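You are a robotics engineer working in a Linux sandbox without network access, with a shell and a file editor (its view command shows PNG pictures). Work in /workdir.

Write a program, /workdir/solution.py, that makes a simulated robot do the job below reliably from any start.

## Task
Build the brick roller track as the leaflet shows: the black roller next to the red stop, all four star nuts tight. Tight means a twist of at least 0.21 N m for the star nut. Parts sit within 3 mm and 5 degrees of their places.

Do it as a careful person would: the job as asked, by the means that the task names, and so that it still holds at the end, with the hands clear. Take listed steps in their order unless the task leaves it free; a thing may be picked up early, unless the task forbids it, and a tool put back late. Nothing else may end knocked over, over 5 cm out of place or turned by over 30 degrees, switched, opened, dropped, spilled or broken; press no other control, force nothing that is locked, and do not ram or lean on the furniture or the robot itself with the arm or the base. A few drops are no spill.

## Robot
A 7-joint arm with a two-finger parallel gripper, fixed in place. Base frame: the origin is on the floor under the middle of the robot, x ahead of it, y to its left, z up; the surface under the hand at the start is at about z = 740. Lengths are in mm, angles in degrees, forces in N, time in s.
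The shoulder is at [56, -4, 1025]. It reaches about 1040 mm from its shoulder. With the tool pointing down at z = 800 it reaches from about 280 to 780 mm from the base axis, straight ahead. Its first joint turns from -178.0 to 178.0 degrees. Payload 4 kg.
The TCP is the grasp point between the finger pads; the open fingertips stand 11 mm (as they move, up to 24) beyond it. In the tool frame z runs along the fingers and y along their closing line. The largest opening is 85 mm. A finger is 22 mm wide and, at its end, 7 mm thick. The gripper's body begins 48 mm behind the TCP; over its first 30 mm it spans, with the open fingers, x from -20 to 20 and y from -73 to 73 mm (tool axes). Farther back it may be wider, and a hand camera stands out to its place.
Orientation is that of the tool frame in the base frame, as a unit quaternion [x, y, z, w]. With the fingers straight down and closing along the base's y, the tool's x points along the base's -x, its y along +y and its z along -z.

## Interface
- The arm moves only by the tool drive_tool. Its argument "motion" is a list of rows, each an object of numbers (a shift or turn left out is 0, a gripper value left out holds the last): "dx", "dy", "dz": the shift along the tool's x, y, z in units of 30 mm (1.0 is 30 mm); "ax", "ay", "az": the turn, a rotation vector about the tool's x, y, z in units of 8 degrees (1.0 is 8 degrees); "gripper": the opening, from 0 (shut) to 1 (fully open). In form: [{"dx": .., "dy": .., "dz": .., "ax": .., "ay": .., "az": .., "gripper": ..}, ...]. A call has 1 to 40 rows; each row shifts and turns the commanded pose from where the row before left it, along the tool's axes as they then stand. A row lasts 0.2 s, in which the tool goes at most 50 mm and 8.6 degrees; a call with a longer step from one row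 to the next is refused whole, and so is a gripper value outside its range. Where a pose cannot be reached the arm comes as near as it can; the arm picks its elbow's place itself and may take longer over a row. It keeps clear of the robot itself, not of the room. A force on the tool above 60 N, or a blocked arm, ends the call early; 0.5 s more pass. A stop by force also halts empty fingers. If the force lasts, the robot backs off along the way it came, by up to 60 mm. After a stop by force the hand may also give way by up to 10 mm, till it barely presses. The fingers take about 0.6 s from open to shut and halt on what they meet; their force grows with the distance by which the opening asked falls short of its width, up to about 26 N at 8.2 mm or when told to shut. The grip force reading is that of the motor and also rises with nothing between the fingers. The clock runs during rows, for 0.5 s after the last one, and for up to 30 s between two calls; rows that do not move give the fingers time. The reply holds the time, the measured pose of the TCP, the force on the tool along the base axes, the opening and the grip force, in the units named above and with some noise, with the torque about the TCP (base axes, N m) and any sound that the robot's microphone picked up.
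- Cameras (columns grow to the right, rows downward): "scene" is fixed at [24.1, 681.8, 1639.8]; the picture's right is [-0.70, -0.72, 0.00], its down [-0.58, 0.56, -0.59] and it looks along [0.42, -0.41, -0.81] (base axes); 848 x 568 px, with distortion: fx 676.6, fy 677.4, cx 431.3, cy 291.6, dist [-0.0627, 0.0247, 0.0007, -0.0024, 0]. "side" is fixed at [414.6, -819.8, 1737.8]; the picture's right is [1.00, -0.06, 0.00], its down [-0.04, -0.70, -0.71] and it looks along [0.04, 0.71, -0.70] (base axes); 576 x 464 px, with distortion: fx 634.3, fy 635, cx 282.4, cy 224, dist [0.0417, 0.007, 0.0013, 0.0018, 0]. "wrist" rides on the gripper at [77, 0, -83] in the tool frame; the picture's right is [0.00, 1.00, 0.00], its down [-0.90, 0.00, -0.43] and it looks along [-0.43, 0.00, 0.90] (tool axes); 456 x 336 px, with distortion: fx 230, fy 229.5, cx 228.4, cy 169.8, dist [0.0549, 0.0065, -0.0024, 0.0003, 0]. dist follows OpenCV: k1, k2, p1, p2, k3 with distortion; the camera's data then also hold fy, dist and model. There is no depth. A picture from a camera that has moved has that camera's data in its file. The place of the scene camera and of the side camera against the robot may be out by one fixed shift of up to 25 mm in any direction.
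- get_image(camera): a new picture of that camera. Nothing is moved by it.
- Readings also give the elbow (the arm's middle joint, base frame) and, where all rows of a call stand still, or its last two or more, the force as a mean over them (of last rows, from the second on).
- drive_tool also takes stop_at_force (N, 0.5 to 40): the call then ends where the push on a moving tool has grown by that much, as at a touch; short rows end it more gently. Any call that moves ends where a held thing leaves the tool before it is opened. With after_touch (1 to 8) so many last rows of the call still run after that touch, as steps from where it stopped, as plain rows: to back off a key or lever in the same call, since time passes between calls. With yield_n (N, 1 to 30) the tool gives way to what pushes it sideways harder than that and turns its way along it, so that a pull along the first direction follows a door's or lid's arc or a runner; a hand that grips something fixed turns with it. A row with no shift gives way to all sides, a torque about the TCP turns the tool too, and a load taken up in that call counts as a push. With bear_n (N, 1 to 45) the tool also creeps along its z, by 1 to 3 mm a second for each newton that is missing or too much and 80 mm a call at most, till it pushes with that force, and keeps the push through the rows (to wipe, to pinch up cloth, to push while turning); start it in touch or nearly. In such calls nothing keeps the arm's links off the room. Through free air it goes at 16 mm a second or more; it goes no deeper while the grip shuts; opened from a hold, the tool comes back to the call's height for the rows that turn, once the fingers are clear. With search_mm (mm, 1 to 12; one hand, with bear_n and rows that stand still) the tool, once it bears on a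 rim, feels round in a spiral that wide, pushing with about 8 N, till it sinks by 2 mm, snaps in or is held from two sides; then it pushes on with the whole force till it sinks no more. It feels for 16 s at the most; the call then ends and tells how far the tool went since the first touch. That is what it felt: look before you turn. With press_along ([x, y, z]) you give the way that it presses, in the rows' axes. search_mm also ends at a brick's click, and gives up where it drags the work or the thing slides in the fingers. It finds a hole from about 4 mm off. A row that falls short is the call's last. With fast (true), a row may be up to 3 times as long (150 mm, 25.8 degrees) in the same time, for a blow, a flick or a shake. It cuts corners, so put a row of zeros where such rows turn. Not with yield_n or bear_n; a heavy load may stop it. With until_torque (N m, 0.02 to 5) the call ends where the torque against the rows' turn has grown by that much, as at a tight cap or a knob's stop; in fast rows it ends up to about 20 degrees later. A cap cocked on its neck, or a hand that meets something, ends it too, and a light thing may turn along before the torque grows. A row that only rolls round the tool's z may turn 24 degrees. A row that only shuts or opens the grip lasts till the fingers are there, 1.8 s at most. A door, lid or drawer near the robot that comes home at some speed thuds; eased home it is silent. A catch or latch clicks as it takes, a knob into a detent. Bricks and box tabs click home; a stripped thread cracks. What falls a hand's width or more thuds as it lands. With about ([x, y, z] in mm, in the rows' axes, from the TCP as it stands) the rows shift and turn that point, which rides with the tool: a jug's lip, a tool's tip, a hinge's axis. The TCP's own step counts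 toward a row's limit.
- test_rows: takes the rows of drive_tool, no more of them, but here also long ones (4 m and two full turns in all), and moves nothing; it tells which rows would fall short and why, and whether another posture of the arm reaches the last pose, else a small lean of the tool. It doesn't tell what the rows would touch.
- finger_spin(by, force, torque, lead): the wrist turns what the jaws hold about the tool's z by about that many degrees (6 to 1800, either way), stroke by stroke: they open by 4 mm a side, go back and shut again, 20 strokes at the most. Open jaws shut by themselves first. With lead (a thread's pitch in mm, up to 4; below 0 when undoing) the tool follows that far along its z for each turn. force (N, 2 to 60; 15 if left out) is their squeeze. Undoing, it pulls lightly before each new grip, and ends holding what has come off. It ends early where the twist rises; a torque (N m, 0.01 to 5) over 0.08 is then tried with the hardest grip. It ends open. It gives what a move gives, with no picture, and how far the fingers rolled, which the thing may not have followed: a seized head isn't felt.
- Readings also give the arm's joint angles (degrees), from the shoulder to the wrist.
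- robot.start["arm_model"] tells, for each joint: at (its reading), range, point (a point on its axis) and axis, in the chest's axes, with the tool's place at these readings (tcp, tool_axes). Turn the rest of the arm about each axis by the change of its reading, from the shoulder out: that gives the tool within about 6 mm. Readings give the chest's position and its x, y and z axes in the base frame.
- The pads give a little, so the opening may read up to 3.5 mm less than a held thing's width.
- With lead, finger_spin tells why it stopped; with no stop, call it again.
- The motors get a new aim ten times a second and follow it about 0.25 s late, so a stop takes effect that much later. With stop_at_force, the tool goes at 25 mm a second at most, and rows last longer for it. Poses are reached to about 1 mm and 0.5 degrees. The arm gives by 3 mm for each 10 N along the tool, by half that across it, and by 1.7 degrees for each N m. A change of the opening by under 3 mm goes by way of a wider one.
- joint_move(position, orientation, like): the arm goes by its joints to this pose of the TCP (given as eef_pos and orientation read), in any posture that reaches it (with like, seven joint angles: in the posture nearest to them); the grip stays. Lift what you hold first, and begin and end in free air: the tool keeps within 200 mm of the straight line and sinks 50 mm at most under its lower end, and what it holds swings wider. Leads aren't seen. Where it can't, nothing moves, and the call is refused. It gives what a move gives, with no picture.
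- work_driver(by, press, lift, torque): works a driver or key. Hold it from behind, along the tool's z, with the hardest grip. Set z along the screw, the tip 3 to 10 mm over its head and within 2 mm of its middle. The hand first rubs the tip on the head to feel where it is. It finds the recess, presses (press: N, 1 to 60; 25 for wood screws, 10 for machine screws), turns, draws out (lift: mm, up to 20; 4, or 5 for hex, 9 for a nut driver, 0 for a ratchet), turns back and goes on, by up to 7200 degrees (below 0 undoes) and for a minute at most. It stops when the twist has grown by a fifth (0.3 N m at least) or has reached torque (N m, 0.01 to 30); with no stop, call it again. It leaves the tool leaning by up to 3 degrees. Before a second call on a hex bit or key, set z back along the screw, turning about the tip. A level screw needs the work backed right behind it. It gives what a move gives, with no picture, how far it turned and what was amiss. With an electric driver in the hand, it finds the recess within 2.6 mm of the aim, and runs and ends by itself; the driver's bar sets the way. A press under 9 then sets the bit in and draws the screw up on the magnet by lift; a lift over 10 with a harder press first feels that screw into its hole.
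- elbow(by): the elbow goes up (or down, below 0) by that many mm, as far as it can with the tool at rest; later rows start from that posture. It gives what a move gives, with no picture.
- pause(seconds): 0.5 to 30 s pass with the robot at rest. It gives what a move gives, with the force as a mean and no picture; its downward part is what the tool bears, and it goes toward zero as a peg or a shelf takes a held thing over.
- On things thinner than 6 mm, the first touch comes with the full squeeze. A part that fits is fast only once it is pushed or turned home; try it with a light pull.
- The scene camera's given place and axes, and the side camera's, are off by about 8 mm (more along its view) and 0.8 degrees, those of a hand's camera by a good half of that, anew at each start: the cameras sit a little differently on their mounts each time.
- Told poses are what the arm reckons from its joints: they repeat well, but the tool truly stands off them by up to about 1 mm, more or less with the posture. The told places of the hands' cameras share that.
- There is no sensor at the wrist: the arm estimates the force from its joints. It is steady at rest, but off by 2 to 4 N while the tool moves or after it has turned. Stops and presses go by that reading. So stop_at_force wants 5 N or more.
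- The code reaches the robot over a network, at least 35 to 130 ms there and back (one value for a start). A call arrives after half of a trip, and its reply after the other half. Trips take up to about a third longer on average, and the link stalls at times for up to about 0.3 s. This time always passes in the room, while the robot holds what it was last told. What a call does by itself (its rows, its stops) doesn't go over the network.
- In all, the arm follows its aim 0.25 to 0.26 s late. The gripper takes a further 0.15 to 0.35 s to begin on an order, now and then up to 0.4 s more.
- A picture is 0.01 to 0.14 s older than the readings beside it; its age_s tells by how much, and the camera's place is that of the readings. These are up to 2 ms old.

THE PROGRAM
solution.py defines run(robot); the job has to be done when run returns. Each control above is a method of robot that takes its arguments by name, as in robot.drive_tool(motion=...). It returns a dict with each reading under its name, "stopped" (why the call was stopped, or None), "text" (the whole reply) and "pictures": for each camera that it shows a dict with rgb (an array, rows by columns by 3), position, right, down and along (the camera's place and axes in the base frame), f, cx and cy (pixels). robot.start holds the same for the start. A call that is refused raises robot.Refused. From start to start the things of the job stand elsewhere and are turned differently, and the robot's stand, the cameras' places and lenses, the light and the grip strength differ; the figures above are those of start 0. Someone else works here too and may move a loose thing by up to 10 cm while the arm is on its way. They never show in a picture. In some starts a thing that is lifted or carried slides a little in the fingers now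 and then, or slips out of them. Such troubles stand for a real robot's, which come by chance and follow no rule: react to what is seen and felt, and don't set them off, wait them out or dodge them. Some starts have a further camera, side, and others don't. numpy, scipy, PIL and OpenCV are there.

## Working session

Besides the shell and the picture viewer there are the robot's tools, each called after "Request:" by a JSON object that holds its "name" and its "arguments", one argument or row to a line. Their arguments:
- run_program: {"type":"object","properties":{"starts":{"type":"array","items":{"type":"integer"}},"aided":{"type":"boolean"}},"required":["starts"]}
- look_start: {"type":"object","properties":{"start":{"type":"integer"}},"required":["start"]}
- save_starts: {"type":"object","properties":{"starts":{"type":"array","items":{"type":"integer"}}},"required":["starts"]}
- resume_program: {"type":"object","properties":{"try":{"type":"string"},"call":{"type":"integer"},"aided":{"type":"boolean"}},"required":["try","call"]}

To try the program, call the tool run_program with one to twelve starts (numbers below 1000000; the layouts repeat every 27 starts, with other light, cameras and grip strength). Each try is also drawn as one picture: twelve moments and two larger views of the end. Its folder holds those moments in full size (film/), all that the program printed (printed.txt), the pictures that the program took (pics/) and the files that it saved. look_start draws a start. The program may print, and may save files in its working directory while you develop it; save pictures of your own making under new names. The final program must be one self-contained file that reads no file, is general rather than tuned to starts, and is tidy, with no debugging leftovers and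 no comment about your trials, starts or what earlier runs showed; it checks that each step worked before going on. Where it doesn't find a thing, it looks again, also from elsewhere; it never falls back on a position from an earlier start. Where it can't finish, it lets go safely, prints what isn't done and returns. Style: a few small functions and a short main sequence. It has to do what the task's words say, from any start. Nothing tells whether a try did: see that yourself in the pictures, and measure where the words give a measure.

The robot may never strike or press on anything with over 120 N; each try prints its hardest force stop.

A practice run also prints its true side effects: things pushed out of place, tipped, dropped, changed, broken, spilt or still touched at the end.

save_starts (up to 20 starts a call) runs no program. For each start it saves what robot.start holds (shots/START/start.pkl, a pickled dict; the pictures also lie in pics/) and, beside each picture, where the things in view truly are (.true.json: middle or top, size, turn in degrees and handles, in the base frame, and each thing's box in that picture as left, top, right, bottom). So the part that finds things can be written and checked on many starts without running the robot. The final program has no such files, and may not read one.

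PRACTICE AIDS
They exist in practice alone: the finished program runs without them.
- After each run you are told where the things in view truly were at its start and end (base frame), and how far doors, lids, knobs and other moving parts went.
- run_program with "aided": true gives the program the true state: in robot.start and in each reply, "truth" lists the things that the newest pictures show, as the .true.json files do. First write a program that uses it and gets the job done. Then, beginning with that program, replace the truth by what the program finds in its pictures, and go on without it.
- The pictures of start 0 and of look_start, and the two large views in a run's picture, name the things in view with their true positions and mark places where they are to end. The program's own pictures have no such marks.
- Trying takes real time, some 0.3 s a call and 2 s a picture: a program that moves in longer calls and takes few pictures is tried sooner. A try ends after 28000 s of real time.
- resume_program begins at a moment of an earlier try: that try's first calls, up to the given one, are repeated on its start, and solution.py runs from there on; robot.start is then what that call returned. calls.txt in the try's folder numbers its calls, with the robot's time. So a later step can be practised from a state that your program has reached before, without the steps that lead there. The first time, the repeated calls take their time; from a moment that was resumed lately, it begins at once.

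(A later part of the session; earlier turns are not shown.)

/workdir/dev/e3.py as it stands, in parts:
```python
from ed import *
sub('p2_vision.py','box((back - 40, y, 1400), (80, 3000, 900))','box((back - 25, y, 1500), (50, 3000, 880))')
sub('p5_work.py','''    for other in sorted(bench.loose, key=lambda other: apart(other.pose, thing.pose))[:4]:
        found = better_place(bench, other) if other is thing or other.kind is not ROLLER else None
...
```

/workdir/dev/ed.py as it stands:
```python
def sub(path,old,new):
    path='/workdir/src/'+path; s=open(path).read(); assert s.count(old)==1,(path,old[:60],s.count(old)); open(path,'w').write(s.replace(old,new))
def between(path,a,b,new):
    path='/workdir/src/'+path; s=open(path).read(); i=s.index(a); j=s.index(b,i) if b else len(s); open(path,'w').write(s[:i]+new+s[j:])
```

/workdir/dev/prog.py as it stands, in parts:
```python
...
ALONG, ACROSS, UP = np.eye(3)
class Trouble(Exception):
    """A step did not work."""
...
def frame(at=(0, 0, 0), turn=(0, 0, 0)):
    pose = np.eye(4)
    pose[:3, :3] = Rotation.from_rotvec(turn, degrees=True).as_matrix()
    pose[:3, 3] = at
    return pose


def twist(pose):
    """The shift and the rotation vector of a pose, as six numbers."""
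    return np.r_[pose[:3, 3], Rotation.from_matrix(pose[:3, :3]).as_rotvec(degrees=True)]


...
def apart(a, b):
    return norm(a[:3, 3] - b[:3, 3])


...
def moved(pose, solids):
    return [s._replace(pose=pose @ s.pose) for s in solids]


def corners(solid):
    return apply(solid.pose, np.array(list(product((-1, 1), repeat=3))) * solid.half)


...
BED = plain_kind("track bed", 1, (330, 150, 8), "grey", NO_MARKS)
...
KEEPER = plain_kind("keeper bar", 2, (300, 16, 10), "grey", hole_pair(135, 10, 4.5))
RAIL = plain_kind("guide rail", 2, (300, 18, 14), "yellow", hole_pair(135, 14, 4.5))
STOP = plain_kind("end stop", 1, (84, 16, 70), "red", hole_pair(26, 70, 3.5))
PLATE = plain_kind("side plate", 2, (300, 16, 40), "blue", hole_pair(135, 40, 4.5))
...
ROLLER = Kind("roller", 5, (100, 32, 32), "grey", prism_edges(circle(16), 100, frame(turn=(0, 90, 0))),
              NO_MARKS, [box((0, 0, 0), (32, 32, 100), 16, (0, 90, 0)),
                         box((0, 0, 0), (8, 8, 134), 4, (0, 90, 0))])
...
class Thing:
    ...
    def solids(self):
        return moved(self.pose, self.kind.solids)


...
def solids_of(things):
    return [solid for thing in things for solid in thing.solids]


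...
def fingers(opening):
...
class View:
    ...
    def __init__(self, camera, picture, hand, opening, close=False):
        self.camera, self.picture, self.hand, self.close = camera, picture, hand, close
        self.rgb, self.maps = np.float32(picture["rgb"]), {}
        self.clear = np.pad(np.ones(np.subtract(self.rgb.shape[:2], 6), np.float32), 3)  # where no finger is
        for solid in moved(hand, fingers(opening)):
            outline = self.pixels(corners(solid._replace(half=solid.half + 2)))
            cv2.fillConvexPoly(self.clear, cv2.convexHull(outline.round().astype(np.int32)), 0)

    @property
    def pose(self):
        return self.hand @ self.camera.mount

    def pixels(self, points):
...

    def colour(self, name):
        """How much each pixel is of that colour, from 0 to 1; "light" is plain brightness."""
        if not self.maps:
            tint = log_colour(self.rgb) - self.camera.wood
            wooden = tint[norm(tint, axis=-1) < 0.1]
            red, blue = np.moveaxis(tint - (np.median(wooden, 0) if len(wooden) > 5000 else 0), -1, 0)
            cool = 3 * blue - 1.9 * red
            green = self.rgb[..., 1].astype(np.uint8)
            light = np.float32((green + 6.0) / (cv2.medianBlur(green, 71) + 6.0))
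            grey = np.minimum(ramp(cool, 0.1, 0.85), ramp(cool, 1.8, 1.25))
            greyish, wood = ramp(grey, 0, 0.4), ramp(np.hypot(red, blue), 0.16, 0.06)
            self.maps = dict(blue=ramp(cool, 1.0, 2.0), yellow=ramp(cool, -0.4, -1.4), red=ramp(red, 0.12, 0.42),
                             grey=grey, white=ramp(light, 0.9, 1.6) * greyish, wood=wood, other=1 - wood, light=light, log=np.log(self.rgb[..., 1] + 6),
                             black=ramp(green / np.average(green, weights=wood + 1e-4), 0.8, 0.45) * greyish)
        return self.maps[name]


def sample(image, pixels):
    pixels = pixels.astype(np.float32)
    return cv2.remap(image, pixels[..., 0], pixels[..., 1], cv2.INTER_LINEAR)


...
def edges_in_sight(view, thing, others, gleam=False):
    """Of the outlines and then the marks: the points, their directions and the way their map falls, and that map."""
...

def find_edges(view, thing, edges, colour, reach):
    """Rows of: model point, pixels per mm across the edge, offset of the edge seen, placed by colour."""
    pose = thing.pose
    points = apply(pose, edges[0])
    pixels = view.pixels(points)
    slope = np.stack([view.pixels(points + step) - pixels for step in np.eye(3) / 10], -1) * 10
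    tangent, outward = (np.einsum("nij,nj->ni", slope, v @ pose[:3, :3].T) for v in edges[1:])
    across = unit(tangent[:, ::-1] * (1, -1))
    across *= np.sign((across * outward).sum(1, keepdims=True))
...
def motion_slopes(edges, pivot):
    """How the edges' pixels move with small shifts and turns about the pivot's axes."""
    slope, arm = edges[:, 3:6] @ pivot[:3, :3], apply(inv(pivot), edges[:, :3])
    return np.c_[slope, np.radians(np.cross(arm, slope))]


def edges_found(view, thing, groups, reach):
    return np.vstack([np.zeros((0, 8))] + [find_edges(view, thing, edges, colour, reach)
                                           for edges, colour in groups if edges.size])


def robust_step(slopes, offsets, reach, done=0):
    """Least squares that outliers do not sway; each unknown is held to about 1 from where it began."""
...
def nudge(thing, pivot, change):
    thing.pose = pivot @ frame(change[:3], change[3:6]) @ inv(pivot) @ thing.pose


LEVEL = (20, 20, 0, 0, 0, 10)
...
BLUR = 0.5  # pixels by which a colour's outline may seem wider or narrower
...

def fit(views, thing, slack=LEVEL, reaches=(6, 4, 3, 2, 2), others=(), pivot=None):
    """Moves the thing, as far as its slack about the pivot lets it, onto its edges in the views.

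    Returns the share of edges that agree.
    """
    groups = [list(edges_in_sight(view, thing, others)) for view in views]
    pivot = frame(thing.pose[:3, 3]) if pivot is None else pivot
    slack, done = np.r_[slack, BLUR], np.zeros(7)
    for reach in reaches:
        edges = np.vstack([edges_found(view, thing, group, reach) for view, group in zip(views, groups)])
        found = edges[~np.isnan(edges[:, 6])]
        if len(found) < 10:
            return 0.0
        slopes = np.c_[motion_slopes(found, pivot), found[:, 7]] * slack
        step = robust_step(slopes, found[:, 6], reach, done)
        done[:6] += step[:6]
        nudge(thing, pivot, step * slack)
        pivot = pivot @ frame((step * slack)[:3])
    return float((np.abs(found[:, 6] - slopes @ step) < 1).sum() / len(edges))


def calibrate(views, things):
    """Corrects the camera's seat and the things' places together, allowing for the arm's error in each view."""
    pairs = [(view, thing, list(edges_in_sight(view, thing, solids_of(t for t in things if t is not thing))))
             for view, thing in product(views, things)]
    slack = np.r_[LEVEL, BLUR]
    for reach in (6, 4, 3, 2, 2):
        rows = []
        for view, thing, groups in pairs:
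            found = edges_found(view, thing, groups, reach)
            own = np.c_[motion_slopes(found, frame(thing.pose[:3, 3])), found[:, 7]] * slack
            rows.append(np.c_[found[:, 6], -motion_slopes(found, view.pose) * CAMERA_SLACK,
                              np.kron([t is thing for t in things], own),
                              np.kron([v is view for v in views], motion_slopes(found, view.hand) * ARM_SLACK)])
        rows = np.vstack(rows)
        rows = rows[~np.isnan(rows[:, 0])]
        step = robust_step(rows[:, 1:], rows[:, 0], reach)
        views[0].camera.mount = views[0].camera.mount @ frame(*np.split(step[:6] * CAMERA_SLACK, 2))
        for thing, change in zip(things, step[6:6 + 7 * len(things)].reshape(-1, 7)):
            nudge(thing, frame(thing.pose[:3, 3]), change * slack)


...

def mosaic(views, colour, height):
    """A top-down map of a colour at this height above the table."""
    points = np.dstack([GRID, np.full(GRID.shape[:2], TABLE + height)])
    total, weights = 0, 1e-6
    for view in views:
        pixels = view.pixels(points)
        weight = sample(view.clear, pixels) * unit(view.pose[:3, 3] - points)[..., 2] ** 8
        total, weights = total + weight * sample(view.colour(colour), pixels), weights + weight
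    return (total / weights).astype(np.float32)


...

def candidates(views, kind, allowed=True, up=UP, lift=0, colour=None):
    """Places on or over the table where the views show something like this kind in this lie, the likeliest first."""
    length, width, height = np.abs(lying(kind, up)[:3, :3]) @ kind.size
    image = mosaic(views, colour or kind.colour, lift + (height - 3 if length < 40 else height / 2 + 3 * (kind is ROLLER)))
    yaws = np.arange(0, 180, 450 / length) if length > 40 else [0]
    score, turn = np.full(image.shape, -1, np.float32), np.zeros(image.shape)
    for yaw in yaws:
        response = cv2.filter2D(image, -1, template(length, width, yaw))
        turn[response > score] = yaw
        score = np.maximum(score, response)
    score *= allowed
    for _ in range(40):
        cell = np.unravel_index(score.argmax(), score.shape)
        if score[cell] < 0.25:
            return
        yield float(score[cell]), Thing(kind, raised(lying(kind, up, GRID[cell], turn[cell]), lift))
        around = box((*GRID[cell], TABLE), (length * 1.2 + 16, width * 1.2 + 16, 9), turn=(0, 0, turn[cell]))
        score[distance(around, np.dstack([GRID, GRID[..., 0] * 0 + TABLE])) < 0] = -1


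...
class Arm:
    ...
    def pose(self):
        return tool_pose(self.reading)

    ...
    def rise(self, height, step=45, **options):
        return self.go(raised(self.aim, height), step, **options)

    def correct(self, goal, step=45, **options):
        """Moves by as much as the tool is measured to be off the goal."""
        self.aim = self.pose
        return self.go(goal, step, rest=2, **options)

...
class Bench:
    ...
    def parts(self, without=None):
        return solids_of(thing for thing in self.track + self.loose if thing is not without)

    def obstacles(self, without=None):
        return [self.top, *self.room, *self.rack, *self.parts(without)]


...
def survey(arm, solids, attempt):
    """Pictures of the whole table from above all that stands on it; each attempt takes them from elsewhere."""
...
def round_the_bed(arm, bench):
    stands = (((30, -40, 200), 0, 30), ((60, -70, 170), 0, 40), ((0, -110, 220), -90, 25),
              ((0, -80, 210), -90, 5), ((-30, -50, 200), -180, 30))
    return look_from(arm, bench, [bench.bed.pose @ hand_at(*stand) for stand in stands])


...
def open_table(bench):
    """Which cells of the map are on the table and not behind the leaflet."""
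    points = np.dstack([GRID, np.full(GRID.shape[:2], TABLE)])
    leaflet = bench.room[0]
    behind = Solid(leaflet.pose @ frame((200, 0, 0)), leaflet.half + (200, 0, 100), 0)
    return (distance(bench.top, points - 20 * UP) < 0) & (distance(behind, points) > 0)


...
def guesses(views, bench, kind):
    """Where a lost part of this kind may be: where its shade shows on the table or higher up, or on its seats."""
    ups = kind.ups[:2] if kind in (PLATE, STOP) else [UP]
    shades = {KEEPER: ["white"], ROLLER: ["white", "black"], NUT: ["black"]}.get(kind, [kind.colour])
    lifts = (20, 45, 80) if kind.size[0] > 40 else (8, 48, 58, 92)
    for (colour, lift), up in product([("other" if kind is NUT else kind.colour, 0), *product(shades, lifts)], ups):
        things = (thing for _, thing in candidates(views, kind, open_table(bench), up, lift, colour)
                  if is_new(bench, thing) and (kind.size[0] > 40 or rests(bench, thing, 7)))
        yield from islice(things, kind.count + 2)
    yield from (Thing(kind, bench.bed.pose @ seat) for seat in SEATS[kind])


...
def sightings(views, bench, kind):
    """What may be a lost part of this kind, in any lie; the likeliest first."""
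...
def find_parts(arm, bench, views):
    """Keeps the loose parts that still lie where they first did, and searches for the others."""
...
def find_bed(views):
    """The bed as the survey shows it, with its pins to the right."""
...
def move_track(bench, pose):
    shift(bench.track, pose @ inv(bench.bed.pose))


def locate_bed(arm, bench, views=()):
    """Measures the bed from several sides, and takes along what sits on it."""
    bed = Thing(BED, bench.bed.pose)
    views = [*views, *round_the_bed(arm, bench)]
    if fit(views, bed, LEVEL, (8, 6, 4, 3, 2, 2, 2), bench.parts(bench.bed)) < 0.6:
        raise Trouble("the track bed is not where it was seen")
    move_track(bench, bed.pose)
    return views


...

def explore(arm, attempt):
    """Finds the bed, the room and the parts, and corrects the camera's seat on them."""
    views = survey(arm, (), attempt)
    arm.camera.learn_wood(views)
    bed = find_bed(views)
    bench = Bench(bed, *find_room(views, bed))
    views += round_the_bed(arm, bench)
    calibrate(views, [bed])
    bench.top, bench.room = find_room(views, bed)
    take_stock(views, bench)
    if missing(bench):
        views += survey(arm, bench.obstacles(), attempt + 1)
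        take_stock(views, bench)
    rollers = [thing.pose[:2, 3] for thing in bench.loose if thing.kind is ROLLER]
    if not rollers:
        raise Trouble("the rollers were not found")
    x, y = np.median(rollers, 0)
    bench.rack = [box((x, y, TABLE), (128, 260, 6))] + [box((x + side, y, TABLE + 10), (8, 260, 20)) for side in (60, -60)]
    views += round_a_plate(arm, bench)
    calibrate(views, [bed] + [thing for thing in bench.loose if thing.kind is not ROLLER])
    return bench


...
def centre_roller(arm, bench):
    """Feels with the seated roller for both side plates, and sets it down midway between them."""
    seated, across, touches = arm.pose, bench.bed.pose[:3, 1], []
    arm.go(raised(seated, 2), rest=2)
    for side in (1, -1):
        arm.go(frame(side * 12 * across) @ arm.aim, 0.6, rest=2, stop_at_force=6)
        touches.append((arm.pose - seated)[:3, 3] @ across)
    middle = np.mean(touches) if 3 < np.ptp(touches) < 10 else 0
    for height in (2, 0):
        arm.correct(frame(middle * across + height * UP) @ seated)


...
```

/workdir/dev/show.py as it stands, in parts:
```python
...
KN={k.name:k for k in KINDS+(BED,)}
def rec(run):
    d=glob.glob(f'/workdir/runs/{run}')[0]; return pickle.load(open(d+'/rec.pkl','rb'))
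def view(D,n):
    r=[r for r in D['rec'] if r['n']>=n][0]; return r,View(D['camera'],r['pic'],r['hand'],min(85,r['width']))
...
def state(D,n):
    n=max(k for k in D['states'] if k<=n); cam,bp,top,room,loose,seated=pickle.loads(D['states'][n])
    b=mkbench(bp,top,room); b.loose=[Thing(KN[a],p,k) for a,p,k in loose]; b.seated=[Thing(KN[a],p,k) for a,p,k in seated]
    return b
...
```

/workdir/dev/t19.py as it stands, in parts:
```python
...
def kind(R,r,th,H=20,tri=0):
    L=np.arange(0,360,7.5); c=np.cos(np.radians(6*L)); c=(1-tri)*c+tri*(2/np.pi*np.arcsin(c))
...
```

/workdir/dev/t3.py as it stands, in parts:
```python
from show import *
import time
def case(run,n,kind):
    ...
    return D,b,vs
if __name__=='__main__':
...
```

View /workdir/dev/a.png

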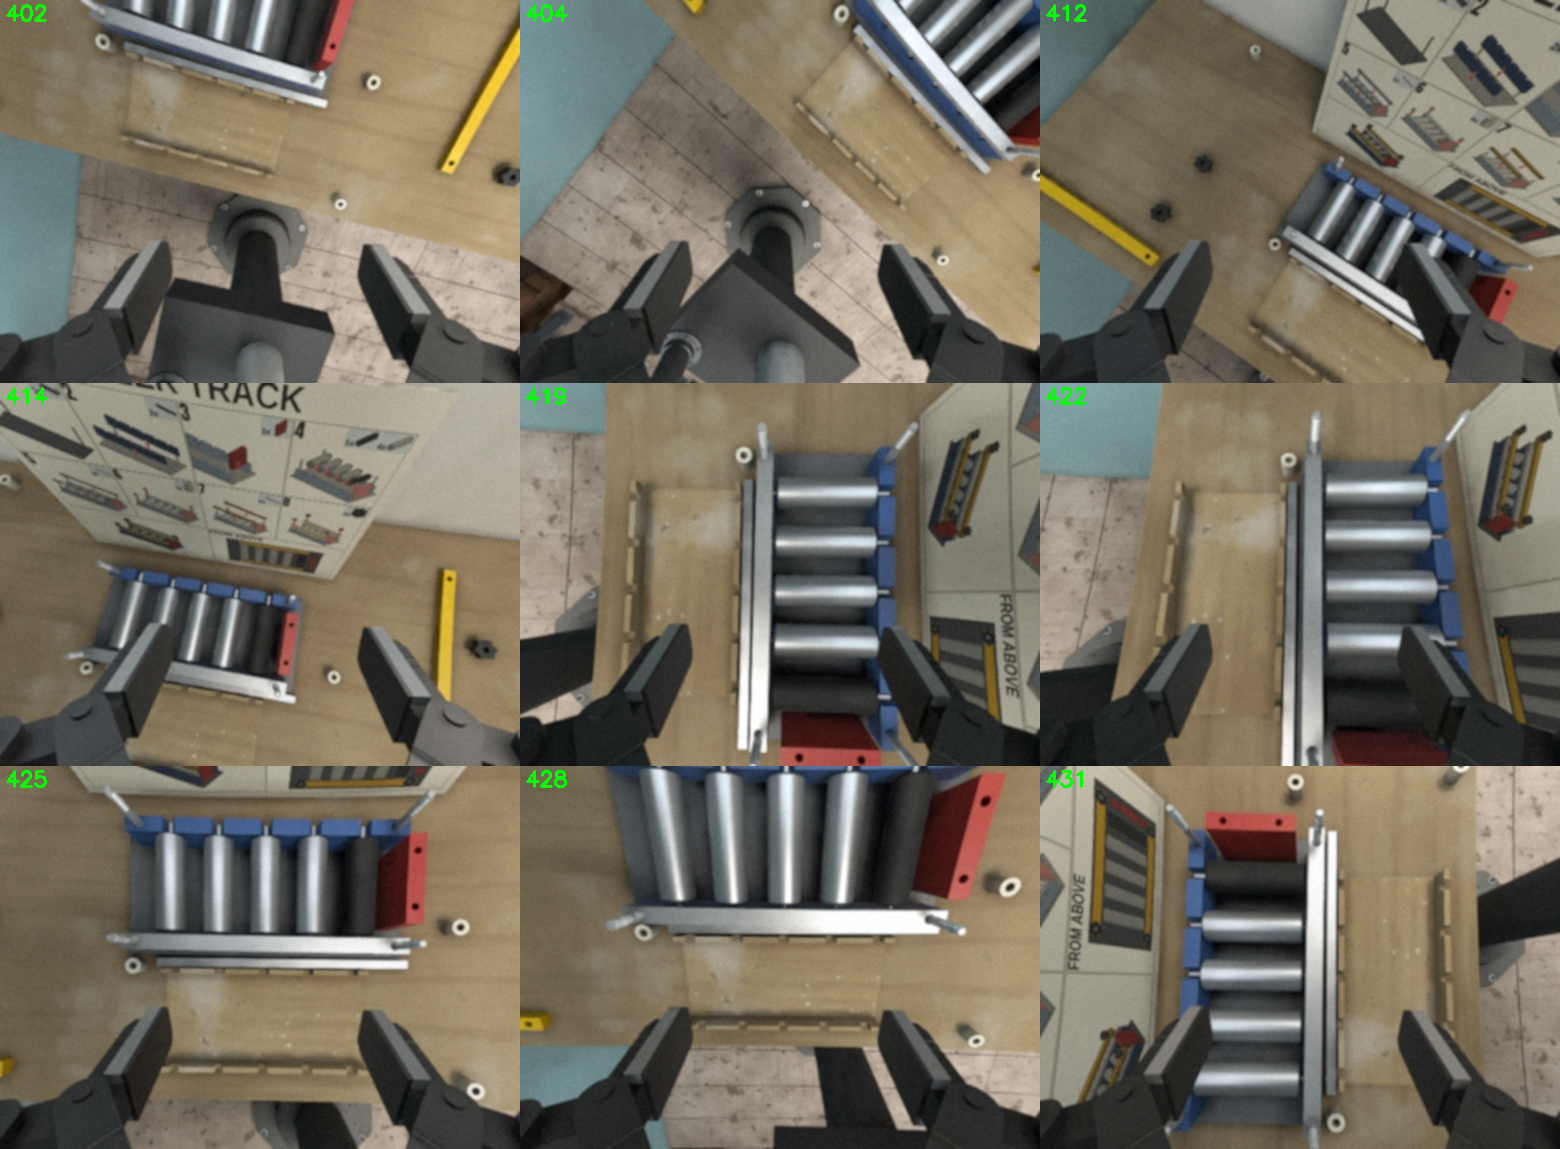

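```bash
cd /workdir/dev; cat > t31.py <<'EOF'
import re,sys,ast,numpy as np
for run in sys.argv[1:]:
    L=open(f'/workdir/runs/{run}/log.txt').read().split('\n'); L=[l for l in L if l.startswith('  #') and ' F[' in l]
    out=[]
    for i,l in enumerate(L):
        if "'stop_at_force': 6" in l and "'stop_at_force': 6" in L[i+1]:
            x=[ast.literal_eval(re.search(r't\d+ (\[[^]]*\])',k)[1])[0] for k in L[i-1:i+7]]
            rows=[re.search(r'row (\d+)',k) for k in L[i:i+2]]; F=[ast.literal_eval(re.search(r'F(\[[^]]*\])',k)[1])[0] for k in L[i:i+2]]
            m=(x[1]+x[2])/2
            out.append('%+.1f s%.1f r%s/%s e%+.1f%+.1f'%(x[0]-m,x[1]-x[2],*[r[1] if r else '-' for r in rows],x[3]-m,x[6]-m))
    print(run[9:],' | '.join(out))
EOF
python3 t31.py $(cd ../runs; ls -d 039_*)
```

```text
40 -1.0 s5.4 r11/15 e-0.2-0.0 | +1.2 s5.2 r8/14 e-0.6+1.4 | +0.5 s5.3 r9/15 e-0.4+1.1 | -2.0 s5.3 r13/12 e-0.0-0.0 | -0.4 s5.3 r10/16 e-0.5+0.6
41 -0.4 s5.0 r10/13 e-0.7+1.5 | +1.5 s5.1 r10/17 e-0.6+1.0 | +1.6 s4.9 r8/15 e-0.6+0.0 | +0.2 s5.3 r11/16 e-0.5+1.2 | +1.2 s5.3 r8/15 e-0.1+0.2
42 -0.6 s4.7 r10/13 e-0.6+0.2 | -1.3 s5.1 r12/13 e-0.7+1.9 | -0.1 s5.3 r11/15 e-0.6+1.1 | -0.0 s5.1 r10/13 e-0.4+0.5 | +0.6 s5.2 r10/16 e+0.4-1.5
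45 +0.7 s5.1 r8/15 e+0.4-0.1 | -0.9 s5.3 r13/15 e-0.5+0.9 | +1.1 s5.1 r9/16 e-0.4-0.5 | -2.5 s5.4 r14/16 e-0.6+0.3 | -1.2 s5.5 r12/16 e+0.2-0.1
46 -2.6 s4.9 r16/15 e-0.2+0.1 | -0.2 s5.2 r12/14 e-0.8+1.0 | +0.4 s5.0 r9/14 e-0.3+0.2 | -0.4 s5.3 r10/15 e-0.1+0.0 | +1.2 s5.0 r8/15 e-0.1+0.0
47 +0.6 s5.1 r8/14 e+0.2-0.8 | +2.1 s5.3 r6/16 e+0.1+0.0 | -1.0 s5.2 r11/13 e-0.5+0.5 | +2.5 s5.1 r7/13 e-0.0-0.5 | -0.0 s5.1 r10/16 e-0.5+0.1
48 -0.9 s4.9 r12/13 e-0.6+1.1 | +1.6 s5.3 r8/16 e-0.2+0.1 | +0.7 s5.6 r10/17 e-0.3+0.2 | -1.7 s5.4 r14/16 e-0.3+0.0 | +0.3 s5.1 r11/17 e-0.5+0.9
49 -0.9 s5.0 r11/14 e-0.6+0.3 | +1.2 s4.8 r8/16 e-0.6+0.6 | -0.3 s5.1 r9/16 e-0.5+1.0 | -1.4 s5.0 r13/16 e-0.5-0.4 | +1.2 s5.0 r8/14 e-0.4-0.4
50 -1.0 s5.1 r11/12 e-0.1+0.6 | +1.2 s5.3 r8/15 e-0.0+0.1 | +1.2 s5.2 r9/15 e-0.1-0.4 | -2.5 s5.1 r15/16 e-0.3+0.6 | +1.2 s5.4 r7/16 e+0.1+0.0
51 -0.4 s4.7 r11/11 e-0.0+0.0 | +0.6 s5.2 r10/14 e-0.1-0.2 | +0.8 s5.3 r10/14 e+0.4-1.2 | -0.1 s5.3 r12/13 e-0.4+0.9 | +1.5 s4.9 r10/13 e-0.5+0.1
52 -0.2 s4.9 r10/15 e-0.3+0.6 | +2.8 s5.2 r6/16 e-0.5+1.2 | +0.9 s5.1 r10/15 e-0.1+0.1 | -0.2 s5.2 r10/15 e-0.4+0.2 | +0.9 s4.9 r10/15 e-1.0+1.0
53 -1.0 s5.0 r10/13 e-0.6+1.0 | -1.1 s5.0 r11/15 e-0.3+0.4 | +1.2 s5.1 r8/13 e-0.8+1.4 | -0.3 s5.2 r12/15 e-0.2+0.2 | +0.2 s5.1 r8/13 e+0.1-0.1
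```

```bash
cd /workdir/dev; cat > e.py <<'EOF'
from ed import *
sub('p5_work.py','''    for height in (2, 0):
        arm.correct(frame(middle * across + height * UP) @ seated)
''','''    arm.correct(frame(middle * across + 2 * UP) @ seated)
    arm.rise(-2, rest=2)
''')
sub('p2_vision.py','''        self.clear = np.pad(np.ones(np.subtract(self.rgb.shape[:2], 6), np.float32), 3)  # where no finger is
        for solid in moved(hand, fingers(opening)):
            outline = self.pixels(corners(solid._replace(half=solid.half + 2)))
            cv2.fillConvexPoly(self.clear, cv2.convexHull(outline.round().astype(np.int32)), 0)
''','''        self.clear = np.pad(np.ones(np.subtract(self.rgb.shape[:2], 6), np.float32), 3)
        self.clear = self.beside(moved(hand, fingers(opening)), 2)  # where no finger is
''')
sub('p2_vision.py','''    def colour(self, name):''','''    def beside(self, solids, margin=0):
        """The clear pixels that show none of the solids."""
        clear = self.clear.copy()
        for solid in solids:
            outline = self.pixels(corners(solid._replace(half=solid.half + margin)))
            cv2.fillConvexPoly(clear, cv2.convexHull(outline.round().astype(np.int32)), 0)
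        return clear

    def colour(self, name):''')
sub('p2_vision.py','''def mosaic(views, colour, height):
    """A top-down map of a colour at this height above the table."""''','''def mosaic(views, colour, height, known=()):
    """A top-down map of a colour at this height above the table, with the known solids left out."""''')
sub('p2_vision.py','weight = sample(view.clear, pixels) *','weight = sample(view.beside(known), pixels) *')
sub('p2_vision.py','def candidates(views, kind, allowed=True, up=UP, lift=0, colour=None):','def candidates(views, kind, allowed=True, up=UP, lift=0, colour=None, known=()):')
sub('p2_vision.py','''    image = mosaic(views, colour or kind.colour, lift + (height - 3 if length < 40 else height / 2 + 3 * (kind is ROLLER)))
''','''    level = lift + (height - 3 if length < 40 else height / 2 + 3 * (kind is ROLLER))
    image = mosaic(views, colour or kind.colour, level, known)
''')
sub('p5_work.py','''        things = (thing for _, thing in candidates(views, kind, open_table(bench), up, lift, colour)
''','''        known = solids_of(bench.track) if lift == 0 else ()
        things = (thing for _, thing in candidates(views, kind, open_table(bench), up, lift, colour, known)
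''')
sub('p5_work.py','bench.parts(bench.bed)) < 0.6:','bench.parts(bench.bed)) < 0.45:')
EOF
python3 e.py; sh build.sh; cat > t32.py <<'EOF'
from t3 import *
import prog
fl=prog.fit_lie
def f(v,t,o): t.q=fl(v,t,o); return t.q
prog.fit_lie=f
for n in (431,559,640):
    D,b,vs=case('039_start40',n,KEEPER)
    print([(round(s,2),*t.pose[:2,3].astype(int).tolist()) for s,t in islice(candidates(vs,KEEPER,open_table(b),UP,0,None,solids_of(b.track)),5)])
    for t in sightings(vs,b,KEEPER): print(n,'q%.2f'%t.q,t.pose[:3,3].round(),t.pose[2,:3].round(2))
EOF
python3 t32.py
```

```text
[]
431 q0.53 [592. 190. 828.] [0. 1. 0.]
431 q0.49 [722. 203. 784.] [-0.    0.64 -0.77]
[(0.3, 822, 814)]
559 q0.61 [591. 191. 827.] [0. 1. 0.]
559 q0.54 [771. 223. 757.] [0.02 0.83 0.56]
[]
640 q0.63 [591. 193. 825.] [0. 1. 0.]
640 q0.50 [771. 255. 755.] [-0.    0.82  0.57]
```

```bash
cd /workdir/dev; cat > t33.py <<'EOF'
from t3 import *
D,b,vs=case('039_start40',431,KEEPER)
ims=[]
for col,h,kn in (('grey',5,solids_of(b.track)),('white',5,solids_of(b.track)),('white',14,solids_of(b.track)),('white',14,solids_of(b.seated)),('grey',14,solids_of(b.seated)),('white',14,())):
    m=mosaic(vs,col,h,kn)[150:330,330:560]; ims.append(cv2.resize(np.uint8(m*255),None,fx=2,fy=2))
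cv2.imwrite('a.png',np.vstack([np.hstack(ims[:3]),np.hstack(ims[3:])]))
EOF
python3 t33.py
```

```text
(no output)
```

View /workdir/dev/a.png

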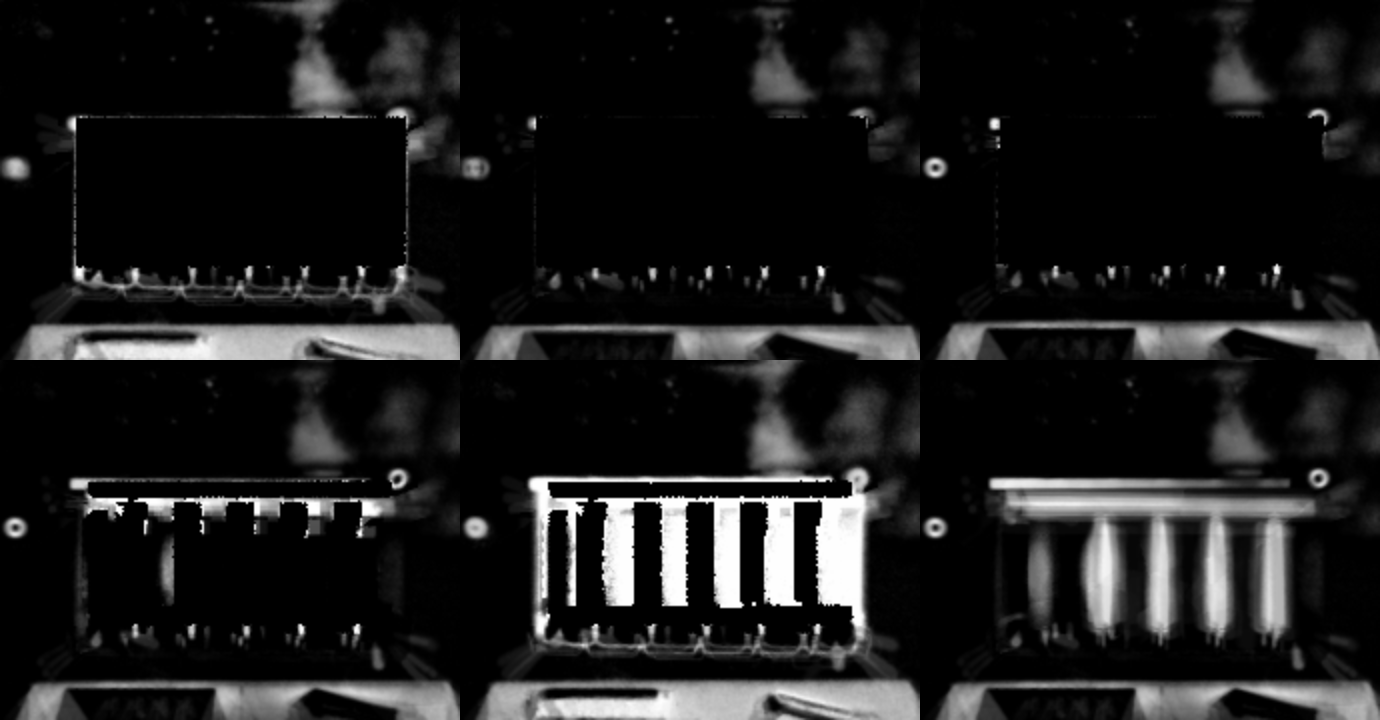

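```bash
cd /workdir/dev; grep -E "fit bed" ../runs/039_start40/log.txt | cut -c1-130 | head -14; grep -h "fit bed" ../runs/039_start{45,52,42,41}/log.txt | sed -e 's/  */ /g' | cut -c1-120 | head -40
```

```text
    fit bed  q0.58 d [-0.  -1.4  0.   0.   0.  -0.4] at [682.  194.6 744. ] -90.4 err [ 4.  -5.4  0. ]
    fit bed  q0.97 d [ 0.5  0.9 -0.   0.   0.  -0.5] at [656.  199.7 744. ] -90.4 err [-1.   0.7  0. ]
    fit bed  q0.77 d [ 0.8  0.1 -0.   0.   0.   0. ] at [656.9 199.8 744. ] -90.4 err [-0.1  0.8 -0. ]
    fit bed  q0.80 d [-0.6 -0.   0.   0.   0.   0.2] at [655.4 199.7 744. ] -90.2 err [-1.6  0.7 -0. ]
    fit bed  q0.61 d [-11.5   0.2  -0.    0.    0.    0.3] at [643.9 199.9 744. ] -89.9 err [-13.1   0.9  -0. ]
    fit bed  q0.56 d [ 0.2 -0.1 -0.   0.   0.  -0. ] at [655.6 199.6 744. ] -90.3 err [-1.4  0.6 -0. ]
    fit bed  q0.59 d [-13.1   0.1   0.    0.    0.    0.2] at [642.3 199.8 744. ] -90.1 err [-14.7   0.8  -0. ]
    fit bed  q0.64 d [-14.8   0.5   0.    0.    0.    0.3] at [640.6 200.2 744. ] -89.9 err [-16.4   1.2  -0. ]
    fit bed  q0.65 d [ 2.3 -0.2 -0.   0.   0.  -0.1] at [642.9 199.9 744. ] -90.0 err [-14.1   0.9  -0. ]
    fit bed  q0.74 d [ 0.8 -0.2  0.   0.   0.   0. ] at [641.5 199.9 744. ] -89.9 err [-15.5   0.9  -0. ]
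    fit bed  q0.62 d [ 2.3 -0.7  0.   0.   0.  -0.1] at [643.8 199.3 744. ] -90.0 err [-13.2   0.3  -0. ]
    fit bed  q0.61 d [ 0.3 -0.5  0.   0.   0.  -0.2] at [641.7 199.5 744. ] -90.1 err [-15.3   0.5  -0. ]
    fit bed  q0.60 d [1.4 0.7 0.  0.  0.  0. ] at [643.1 200.1 744. ] -90.1 err [-13.9   1.1  -0. ]
    fit bed  q0.64 d [-0.8  0.5 -0.   0.   0.   0.2] at [641.  199.9 744. ] -89.9 err [-16.    0.9  -0. ]
 fit bed q0.57 d [ 0.9 1.1 0. 0. 0. -0.5] at [612.9 275.1 744. ] -89.1 err [-2.1 4.1 0. ]
 fit bed q0.96 d [ 1.1 0.8 0. 0. 0. -0.4] at [600.3 271.4 744. ] -89.5 err [-0.7 0.4 0. ]
 fit bed q0.71 d [-1.1 0.4 0. 0. 0. 0. ] at [599.2 271.8 744. ] -89.5 err [-1.8 0.8 0. ]
 fit bed q0.82 d [-1.1 0.4 0. 0. 0. 0.1] at [599.3 271.8 744. ] -89.5 err [-1.7 0.8 0. ]
 fit bed q0.67 d [ 0.7 -0.2 0. 0. 0. -0.1] at [600. 271.6 744. ] -89.6 err [-1. 0.6 0. ]
 fit bed q0.66 d [ 0.3 -0.2 0. 0. 0. -0.1] at [599.6 271.6 744. ] -89.6 err [-1.4 0.6 0. ]
 fit bed q1.00 d [-0.1 -0.2 0. 0. 0. -0. ] at [599.5 271.5 744. ] -89.6 err [-1.5 1.5 0. ]
 fit bed q0.99 d [ 0.3 0.2 0. 0. 0. -0. ] at [599.8 271.6 744. ] -89.6 err [-1.2 1.6 0. ]
 fit bed q0.69 d [-0.4 0. -0. 0. 0. 0. ] at [599.4 271.6 744. ] -89.6 err [-1.6 1.6 0. ]
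 fit bed q0.77 d [-0.7 0.1 0. 0. 0. -0. ] at [599.1 271.7 744. ] -89.6 err [-1.9 1.7 0. ]
 fit bed q0.99 d [-0.2 -0.7 0. 0. 0. 0. ] at [598.9 271. 744. ] -89.6 err [-2.1 1. 0. ]
 fit bed q0.99 d [ 0. 0.3 0. 0. 0. -0. ] at [599. 271.3 744. ] -89.6 err [-2. 1.3 0. ]
 fit bed q0.65 d [-1. 2.2 0. 0. 0. -0.2] at [575. 248.2 744. ] -90.2 err [-3. -1.8 0. ]
 fit bed q0.91 d [ 0.5 -0. 0. 0. 0. -0.3] at [547.5 248.1 744. ] -90.3 err [-0.5 0.1 0. ]
 fit bed q0.75 d [-0.1 0.7 0. 0. 0. 0. ] at [547.4 248.8 744. ] -90.2 err [-0.6 0.8 0. ]
 fit bed q0.82 d [-0.3 0.3 0. 0. 0. -0. ] at [547.3 248.4 744. ] -90.3 err [-0.7 0.4 0. ]
 fit bed q0.81 d [ 0.8 0.4 -0. 0. 0. 0. ] at [548. 248.9 744. ] -90.3 err [0. 0.9 0. ]
 fit bed q0.84 d [ 0.2 0.2 -0. 0. 0. 0.1] at [547.4 248.6 744. ] -90.2 err [-0.6 0.6 0. ]
 fit bed q0.82 d [ 0.3 0.4 0. 0. 0. -0.1] at [547.8 249. 744. ] -90.3 err [-0.2 1. 0. ]
 fit bed q0.84 d [-0.2 -0.3 0. 0. 0. -0.1] at [547.3 248.3 744. ] -90.3 err [-0.7 0.3 0. ]
 fit bed q0.76 d [ 1.4 0.7 0. 0. 0. -0. ] at [548.7 249. 744. ] -90.3 err [0.7 1. 0. ]
 fit bed q0.80 d [-0.3 -0.1 0. 0. 0. 0. ] at [546.9 248.1 744. ] -90.3 err [-1.1 0.1 0. ]
 fit bed q0.97 d [-0.9 0.4 0. 0. 0. 0.1] at [546. 248.5 744. ] -90.2 err [-2. 0.5 0. ]
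 fit bed q0.95 d [ 0.3 -0.3 0. 0. 0. -0.1] at [546.3 248.3 744. ] -90.3 err [-1.7 0.3 0. ]
 fit bed q0.99 d [-0.2 -0.2 0. 0. 0. -0. ] at [546.1 248.1 744. ] -90.4 err [-1.9 0.1 0. ]
 fit bed q0.98 d [ 0.1 0.1 0. 0. 0. -0. ] at [546.2 248.2 744. ] -90.4 err [-1.8 0.2 0. ]
 fit bed q0.55 d [-0.1 -1.3 0. 0. 0. -0.5] at [625.9 286.7 744. ] -89.1 err [ 0.9 -5.3 0. ]
 fit bed q0.93 d [ 0.9 -0.1 0. 0. 0. -0.9] at [603.1 290.2 744. ] -89.7 err [0.1 0.2 0. ]
 fit bed q0.77 d [ 1.4 -0.1 0. 0. 0. -0.1] at [604.5 290.1 744. ] -89.8 err [1.5 0.1 0. ]
 fit bed q0.83 d [ 0.7 -0.2 0. 0. 0. 0.1] at [603.8 290. 744. ] -89.6 err [0.8 0. 0. ]
 fit bed q0.85 d [ 0.9 0.3 0. 0. 0. -0.1] at [604.7 290.4 744. ] -89.7 err [1.7 0.4 0. ]
 fit bed q0.79 d [-0.5 0.2 -0. 0. 0. -0. ] at [603.3 290.3 744. ] -89.6 err [0.3 0.3 0. ]
 fit bed q1.00 d [-0.8 -0.2 0. 0. 0. -0. ] at [602.5 290.1 744. ] -89.7 err [ 0.5 0.1 -0. ]
 fit bed q0.99 d [-0.4 0.7 0. 0. 0. -0. ] at [602.1 290.7 744. ] -89.7 err [-0.9 0.7 -0. ]
 fit bed q1.00 d [ 0.4 -0. -0. 0. 0. -0. ] at [602.5 290.7 744. ] -89.7 err [ 0.5 0.7 -0. ]
 fit bed q1.00 d [-0.1 -0.2 0. 0. 0. -0. ] at [602.4 290.5 744. ] -89.8 err [ 0.4 0.5 -0. ]
 fit bed q0.69 d [-0.4 0.1 0. 0. 0. 0. ] at [571.6 242.1 744. ] -88.6 err [2.6 5.1 0. ]
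 fit bed q0.87 d [-0.3 -0.2 0. 0. 0. -0.1] at [548.8 236.3 744. ] -89.0 err [-1.2 0.3 0. ]
 fit bed q0.75 d [-0.1 0.7 0. 0. 0. 0.1] at [548.7 237. 744. ] -88.9 err [-1.3 1. 0. ]
 fit bed q0.80 d [-0.4 0.3 0. 0. 0. 0.2] at [548.4 236.6 744. ] -88.8 err [-1.6 0.6 0. ]
```

```bash
cd /workdir/dev; cat > e.py <<'EOF'
from ed import *
between('p2_vision.py','def fit(views, thing','def calibrate(','''def fit(views, thing, slack=LEVEL, reaches=(6, 4, 3, 2, 2), others=(), pivot=None, riders=()):
    """Moves the thing with its riders, as far as its slack about the pivot lets it, onto their edges in the views.

    Returns the share of edges that agree.
    """
    pairs = views_of(views, [thing, *riders], others)
    pivot = frame(thing.pose[:3, 3]) if pivot is None else pivot
    slack, done = np.r_[slack, BLUR], np.zeros(7)
    for reach in reaches:
        edges = np.vstack([edges_found(*pair, reach) for pair in pairs])
        found = edges[~np.isnan(edges[:, 6])]
        if len(found) < 10:
            return 0.0
        slopes = np.c_[motion_slopes(found, pivot), found[:, 7]] * slack
        step = robust_step(slopes, found[:, 6], reach, done)
        done[:6] += step[:6]
        for part in (thing, *riders):
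            nudge(part, pivot, step * slack)
        pivot = pivot @ frame((step * slack)[:3])
    return float((np.abs(found[:, 6] - slopes @ step) < 1).sum() / len(edges))


''')
sub('p2_vision.py','''    pairs = [(view, thing, list(edges_in_sight(view, thing, solids_of(t for t in things if t is not thing))))
             for view, thing in product(views, things)]
    slack = np.r_[LEVEL, BLUR]
''','''    pairs, slack = views_of(views, things), np.r_[LEVEL, BLUR]
''')
sub('p2_vision.py','''def find_edges(view,''','''def views_of(views, things, others=()):
    """Each view with each thing, and those edges of the thing that are in sight there."""
    return [(view, thing, list(edges_in_sight(view, thing, [*others, *solids_of(t for t in things if t is not thing)])))
            for view, thing in product(views, things)]


def find_edges(view,''')
between('p5_work.py','def locate_bed(','def explore(','''def fit_track(views, bench, reaches):
    """How well the views agree with the bed and the coloured parts on it, and the bed's pose in them."""
    coloured = [thing for thing in bench.seated if thing.kind in (PLATE, STOP, RAIL)]
    others = solids_of(thing for thing in bench.seated + bench.loose if thing not in coloured)
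    bed, *riders = map(replace, [bench.bed, *coloured])
    return fit(views, bed, LEVEL, reaches, others, riders=riders), bed.pose


def locate_bed(arm, bench, views=()):
    """Measures the bed from several sides, and takes along what sits on it."""
    views = [*views, *round_the_bed(arm, bench)]
    agreement, pose = fit_track(views, bench, (8, 6, 4, 3, 2, 2, 2))
    if agreement < 0.5:
        raise Trouble("the track bed is not where it was seen")
    move_track(bench, pose)
    return views


def look_again(arm, bench):
    views = survey(arm, bench.obstacles(), bench.setbacks - 1)
    if fit_track(views, bench, (8, 6, 4, 2))[0] < 0.4:
        move_track(bench, find_bed(views).pose)
    find_parts(arm, bench, locate_bed(arm, bench, views))


''')
EOF
cat ed.py; python3 e.py; sh build.sh; grep -n "def calibrate\|def explore\|def fit(" prog.py; cat > t34.py <<'EOF'
from t3 import *
E=[]
def test(run,n,b,vs,truth,tag):
    tb=[t for t in truth if t['name']=='track bed']; pl=[t for t in truth if 'side plate' in t['name'] and t['centre'][2]>765]
    if not tb or not vs: return
    c=np.array(tb[0]['centre'][:2]); 
    if len(pl)==2: c=(c+pl[0]['centre'][:2]+pl[1]['centre'][:2])/3
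    b.bed.pose; move_track(b,frame((*(c-b.bed.pose[:2,3]+(1,-1)),0))@b.bed.pose)
    bed=Thing(BED,b.bed.pose); q0=fit(vs,bed,LEVEL,(8,6,4,3,2,2,2),b.parts(b.bed))
    q1,p=fit_track(vs,b,(8,6,4,3,2,2,2))
    row=[q0,*(bed.pose[:2,3]-c),q1,*(p[:2,3]-c),twist(p@inv(bed.pose))[5]]; E.append((tag,row))
    if q1<0.65 or max(map(abs,row[1:3]+row[4:6]))>2: print(run,n,tag,np.round(row,2),flush=True)
for run in sys.argv[1:]:
    D=rec(run); ns=sorted(D['states'])
    for n in ns:
        R=[r for r in D['rec'] if n<r['n']<=n+17 and 'measuring' in r['step']]
        if len(R)>=3 and R[0]['n']<=n+5 and ('plate' in R[0]['step'] or 'nut 1' in R[0]['step']):
            test(run,n,state(D,n),views(D,n,R[-1]['n']),R[-1]['truth'],R[0]['step'][24:])
    for s in (D['searches'] or [])[:3]:
        _,b,vs=case(run,s['n'],KN[s['kind']]); test(run,s['n'],b,vs,[r for r in D['rec'] if r['n']==s['views'][-1]][0]['truth'],'search')
for tag in {t for t,_ in E}:
    A=np.array([r for t,r in E if t==tag]); print(tag,len(A),'mean',A.mean(0).round(2),'\n   std',A.std(0).round(2),'min q',A[:,[0,3]].min(0).round(2))
EOF
timeout 560 python3 t34.py $(cd ../runs; ls -d 039_*)
```

```text
def sub(path,old,new):
    path='/workdir/src/'+path; s=open(path).read(); assert s.count(old)==1,(path,old[:60],s.count(old)); open(path,'w').write(s.replace(old,new))
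def between(path,a,b,new):
    path='/workdir/src/'+path; s=open(path).read(); i=s.index(a); j=s.index(b,i) if b else len(s); open(path,'w').write(s[:i]+new+s[j:])
483:def fit(views, thing, slack=LEVEL, reaches=(6, 4, 3, 2, 2), others=(), pivot=None, riders=()):
505:def calibrate(views, things):
1287:def explore(arm, attempt):
039_start40 431 search [ 0.3   4.6   0.46  0.66 -0.14  0.33 -2.12]
039_start40 559 search [ 0.41  6.94  0.37  0.65 -0.59  0.29  0.09]
039_start45 362 search [ 0.83 -2.07  0.46  0.73 -1.28 -0.11  0.22]
039_start45 804 search [ 0.66 -2.21  1.07  0.64 -1.06  0.65  0.01]
039_start46 590 star nut 1 [ 0.96 -1.13  0.04  0.49  0.51  0.11  0.04]
039_start49 521 star nut 1 [ 0.89 -0.7  -0.6   0.61  0.85 -1.28  0.19]
039_start50 553 star nut 1 [ 0.79 -1.66  0.66  0.65  0.28  0.59 -0.16]
039_start52 809 star nut 1 [ 0.96 -2.03  0.86  0.73 -0.21  0.82  0.03]
star nut 1 11 mean [ 0.93 -1.05  0.2   0.66  0.39  0.01 -0.08] 
   std [0.08 0.78 0.54 0.06 0.81 0.67 0.17] min q [0.75 0.49]
side plate 1 12 mean [ 0.9  -0.07  0.23  0.77  0.06 -0.02  0.16] 
   std [0.06 0.7  0.48 0.05 0.74 0.62 0.08] min q [0.77 0.66]
search 16 mean [ 0.76  0.22  0.35  0.74 -0.17  0.14 -0.11] 
   std [0.17 2.43 0.41 0.07 0.96 0.44 0.53] min q [0.3  0.64]
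```

```bash
cd /workdir/dev; cat > t32.py <<'EOF'
from t3 import *
import prog
fl=prog.fit_lie
def f(v,t,o): t.q=fl(v,t,o); return t.q
prog.fit_lie=f
for n in (431,559,640):
    D,b,vs=case('039_start40',n,KEEPER)
    move_track(b,frame((656.5,199.6,744),(0,0,-90.4))); move_track(b,fit_track(vs,b,(8,6,4,3,2,2,2))[1])
    for kn in (solids_of(b.track),()): print([(round(s,2),*t.pose[:2,3].astype(int).tolist()) for s,t in islice(candidates(vs,KEEPER,open_table(b),UP,0,None,kn),5)])
    for t in sightings(vs,b,KEEPER): print(n,'q%.2f'%t.q,t.pose[:3,3].round(),t.pose[2,:3].round(2))
for run,n,k in (('039_start40',431,KEEPER),('039_start45',804,None),('039_start52',0,None)):
    D=rec(run); s=[s for s in D['searches'] if s['n']>=n][0]; D,b,vs=case(run,s['n'],KN[s['kind']]); move_track(b,fit_track(vs,b,(8,6,4,3,2,2,2))[1]); p=b.bed.pose; out=[]
    for d in ((0,0,0),(12,0,0),(0,12,0),(25,0,0),(0,25,0),(0,52,0),(-30,30,0)):
        move_track(b,frame(d)@p); q,pp=fit_track(vs[:9],b,(8,6,4,2)); q2,p2=fit_track(vs,b,(8,6,4,3,2,2,2)); out.append('%s %.2f/%.2f e%.0f'%(d[:2],q,q2,apart(p2,p)))
    print(run,len(b.seated),out)
EOF
python3 t32.py
```

```text
[(0.93, 574, 180), (0.37, 576, 368), (0.35, 574, -8), (0.3, 740, 214)]
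[(0.54, 574, 180), (0.32, 702, 214), (0.32, 608, 358)]
431 q0.83 [572. 180. 752.] [0. 1. 0.]
431 q0.55 [573.  60. 750.] [0. 1. 0.]
431 q0.54 [592. 210. 828.] [0. 1. 0.]
[(0.93, 574, 180), (0.37, 576, 368), (0.35, 574, -8), (0.3, 822, 814), (0.29, 740, 214)]
[(0.56, 574, 180), (0.33, 608, 358), (0.32, 700, 214), (0.3, 822, 814)]
559 q0.83 [572. 180. 751.] [0. 1. 0.]
559 q0.64 [572. 295. 748.] [0. 1. 0.]
559 q0.62 [591. 198. 827.] [0. 1. 0.]
559 q0.54 [771. 221. 758.] [0.02 0.82 0.57]
559 q0.50 [573.  36. 750.] [0. 1. 0.]
559 q0.49 [733. 200. 774.] [ 0.01  0.92 -0.39]
[(0.93, 574, 180), (0.37, 576, 368), (0.34, 574, -8), (0.3, 740, 214)]
[(0.56, 574, 180), (0.32, 702, 216), (0.32, 608, 358)]
640 q0.84 [572. 180. 750.] [0. 1. 0.]
640 q0.71 [729. 193. 772.] [0.01 1.   0.07]
640 q0.63 [591. 193. 825.] [0. 1. 0.]
640 q0.56 [775. 222. 754.] [-0.    0.96  0.28]
640 q0.51 [576.  70. 750.] [0. 1. 0.]
039_start40 9 ['(0, 0) 0.26/0.23 e0', '(12, 0) 0.65/0.67 e16', '(0, 12) 0.26/0.16 e12', '(25, 0) 0.64/0.61 e15', '(0, 25) 0.23/0.12 e38', '(0, 52) 0.19/0.12 e64', '(-30, 30) 0.06/0.06 e60']
039_start45 18 ['(0, 0) 0.62/0.64 e0', '(12, 0) 0.63/0.64 e0', '(0, 12) 0.61/0.64 e0', '(25, 0) 0.14/0.12 e30', '(0, 25) 0.37/0.33 e19', '(0, 52) 0.35/0.32 e59', '(-30, 30) 0.07/0.04 e35']
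039_start52 7 ['(0, 0) 0.74/0.73 e0', '(12, 0) 0.74/0.72 e0', '(0, 12) 0.74/0.72 e0', '(25, 0) 0.13/0.12 e26', '(0, 25) 0.32/0.34 e27', '(0, 52) 0.43/0.43 e52', '(-30, 30) 0.06/0.05 e33']
```

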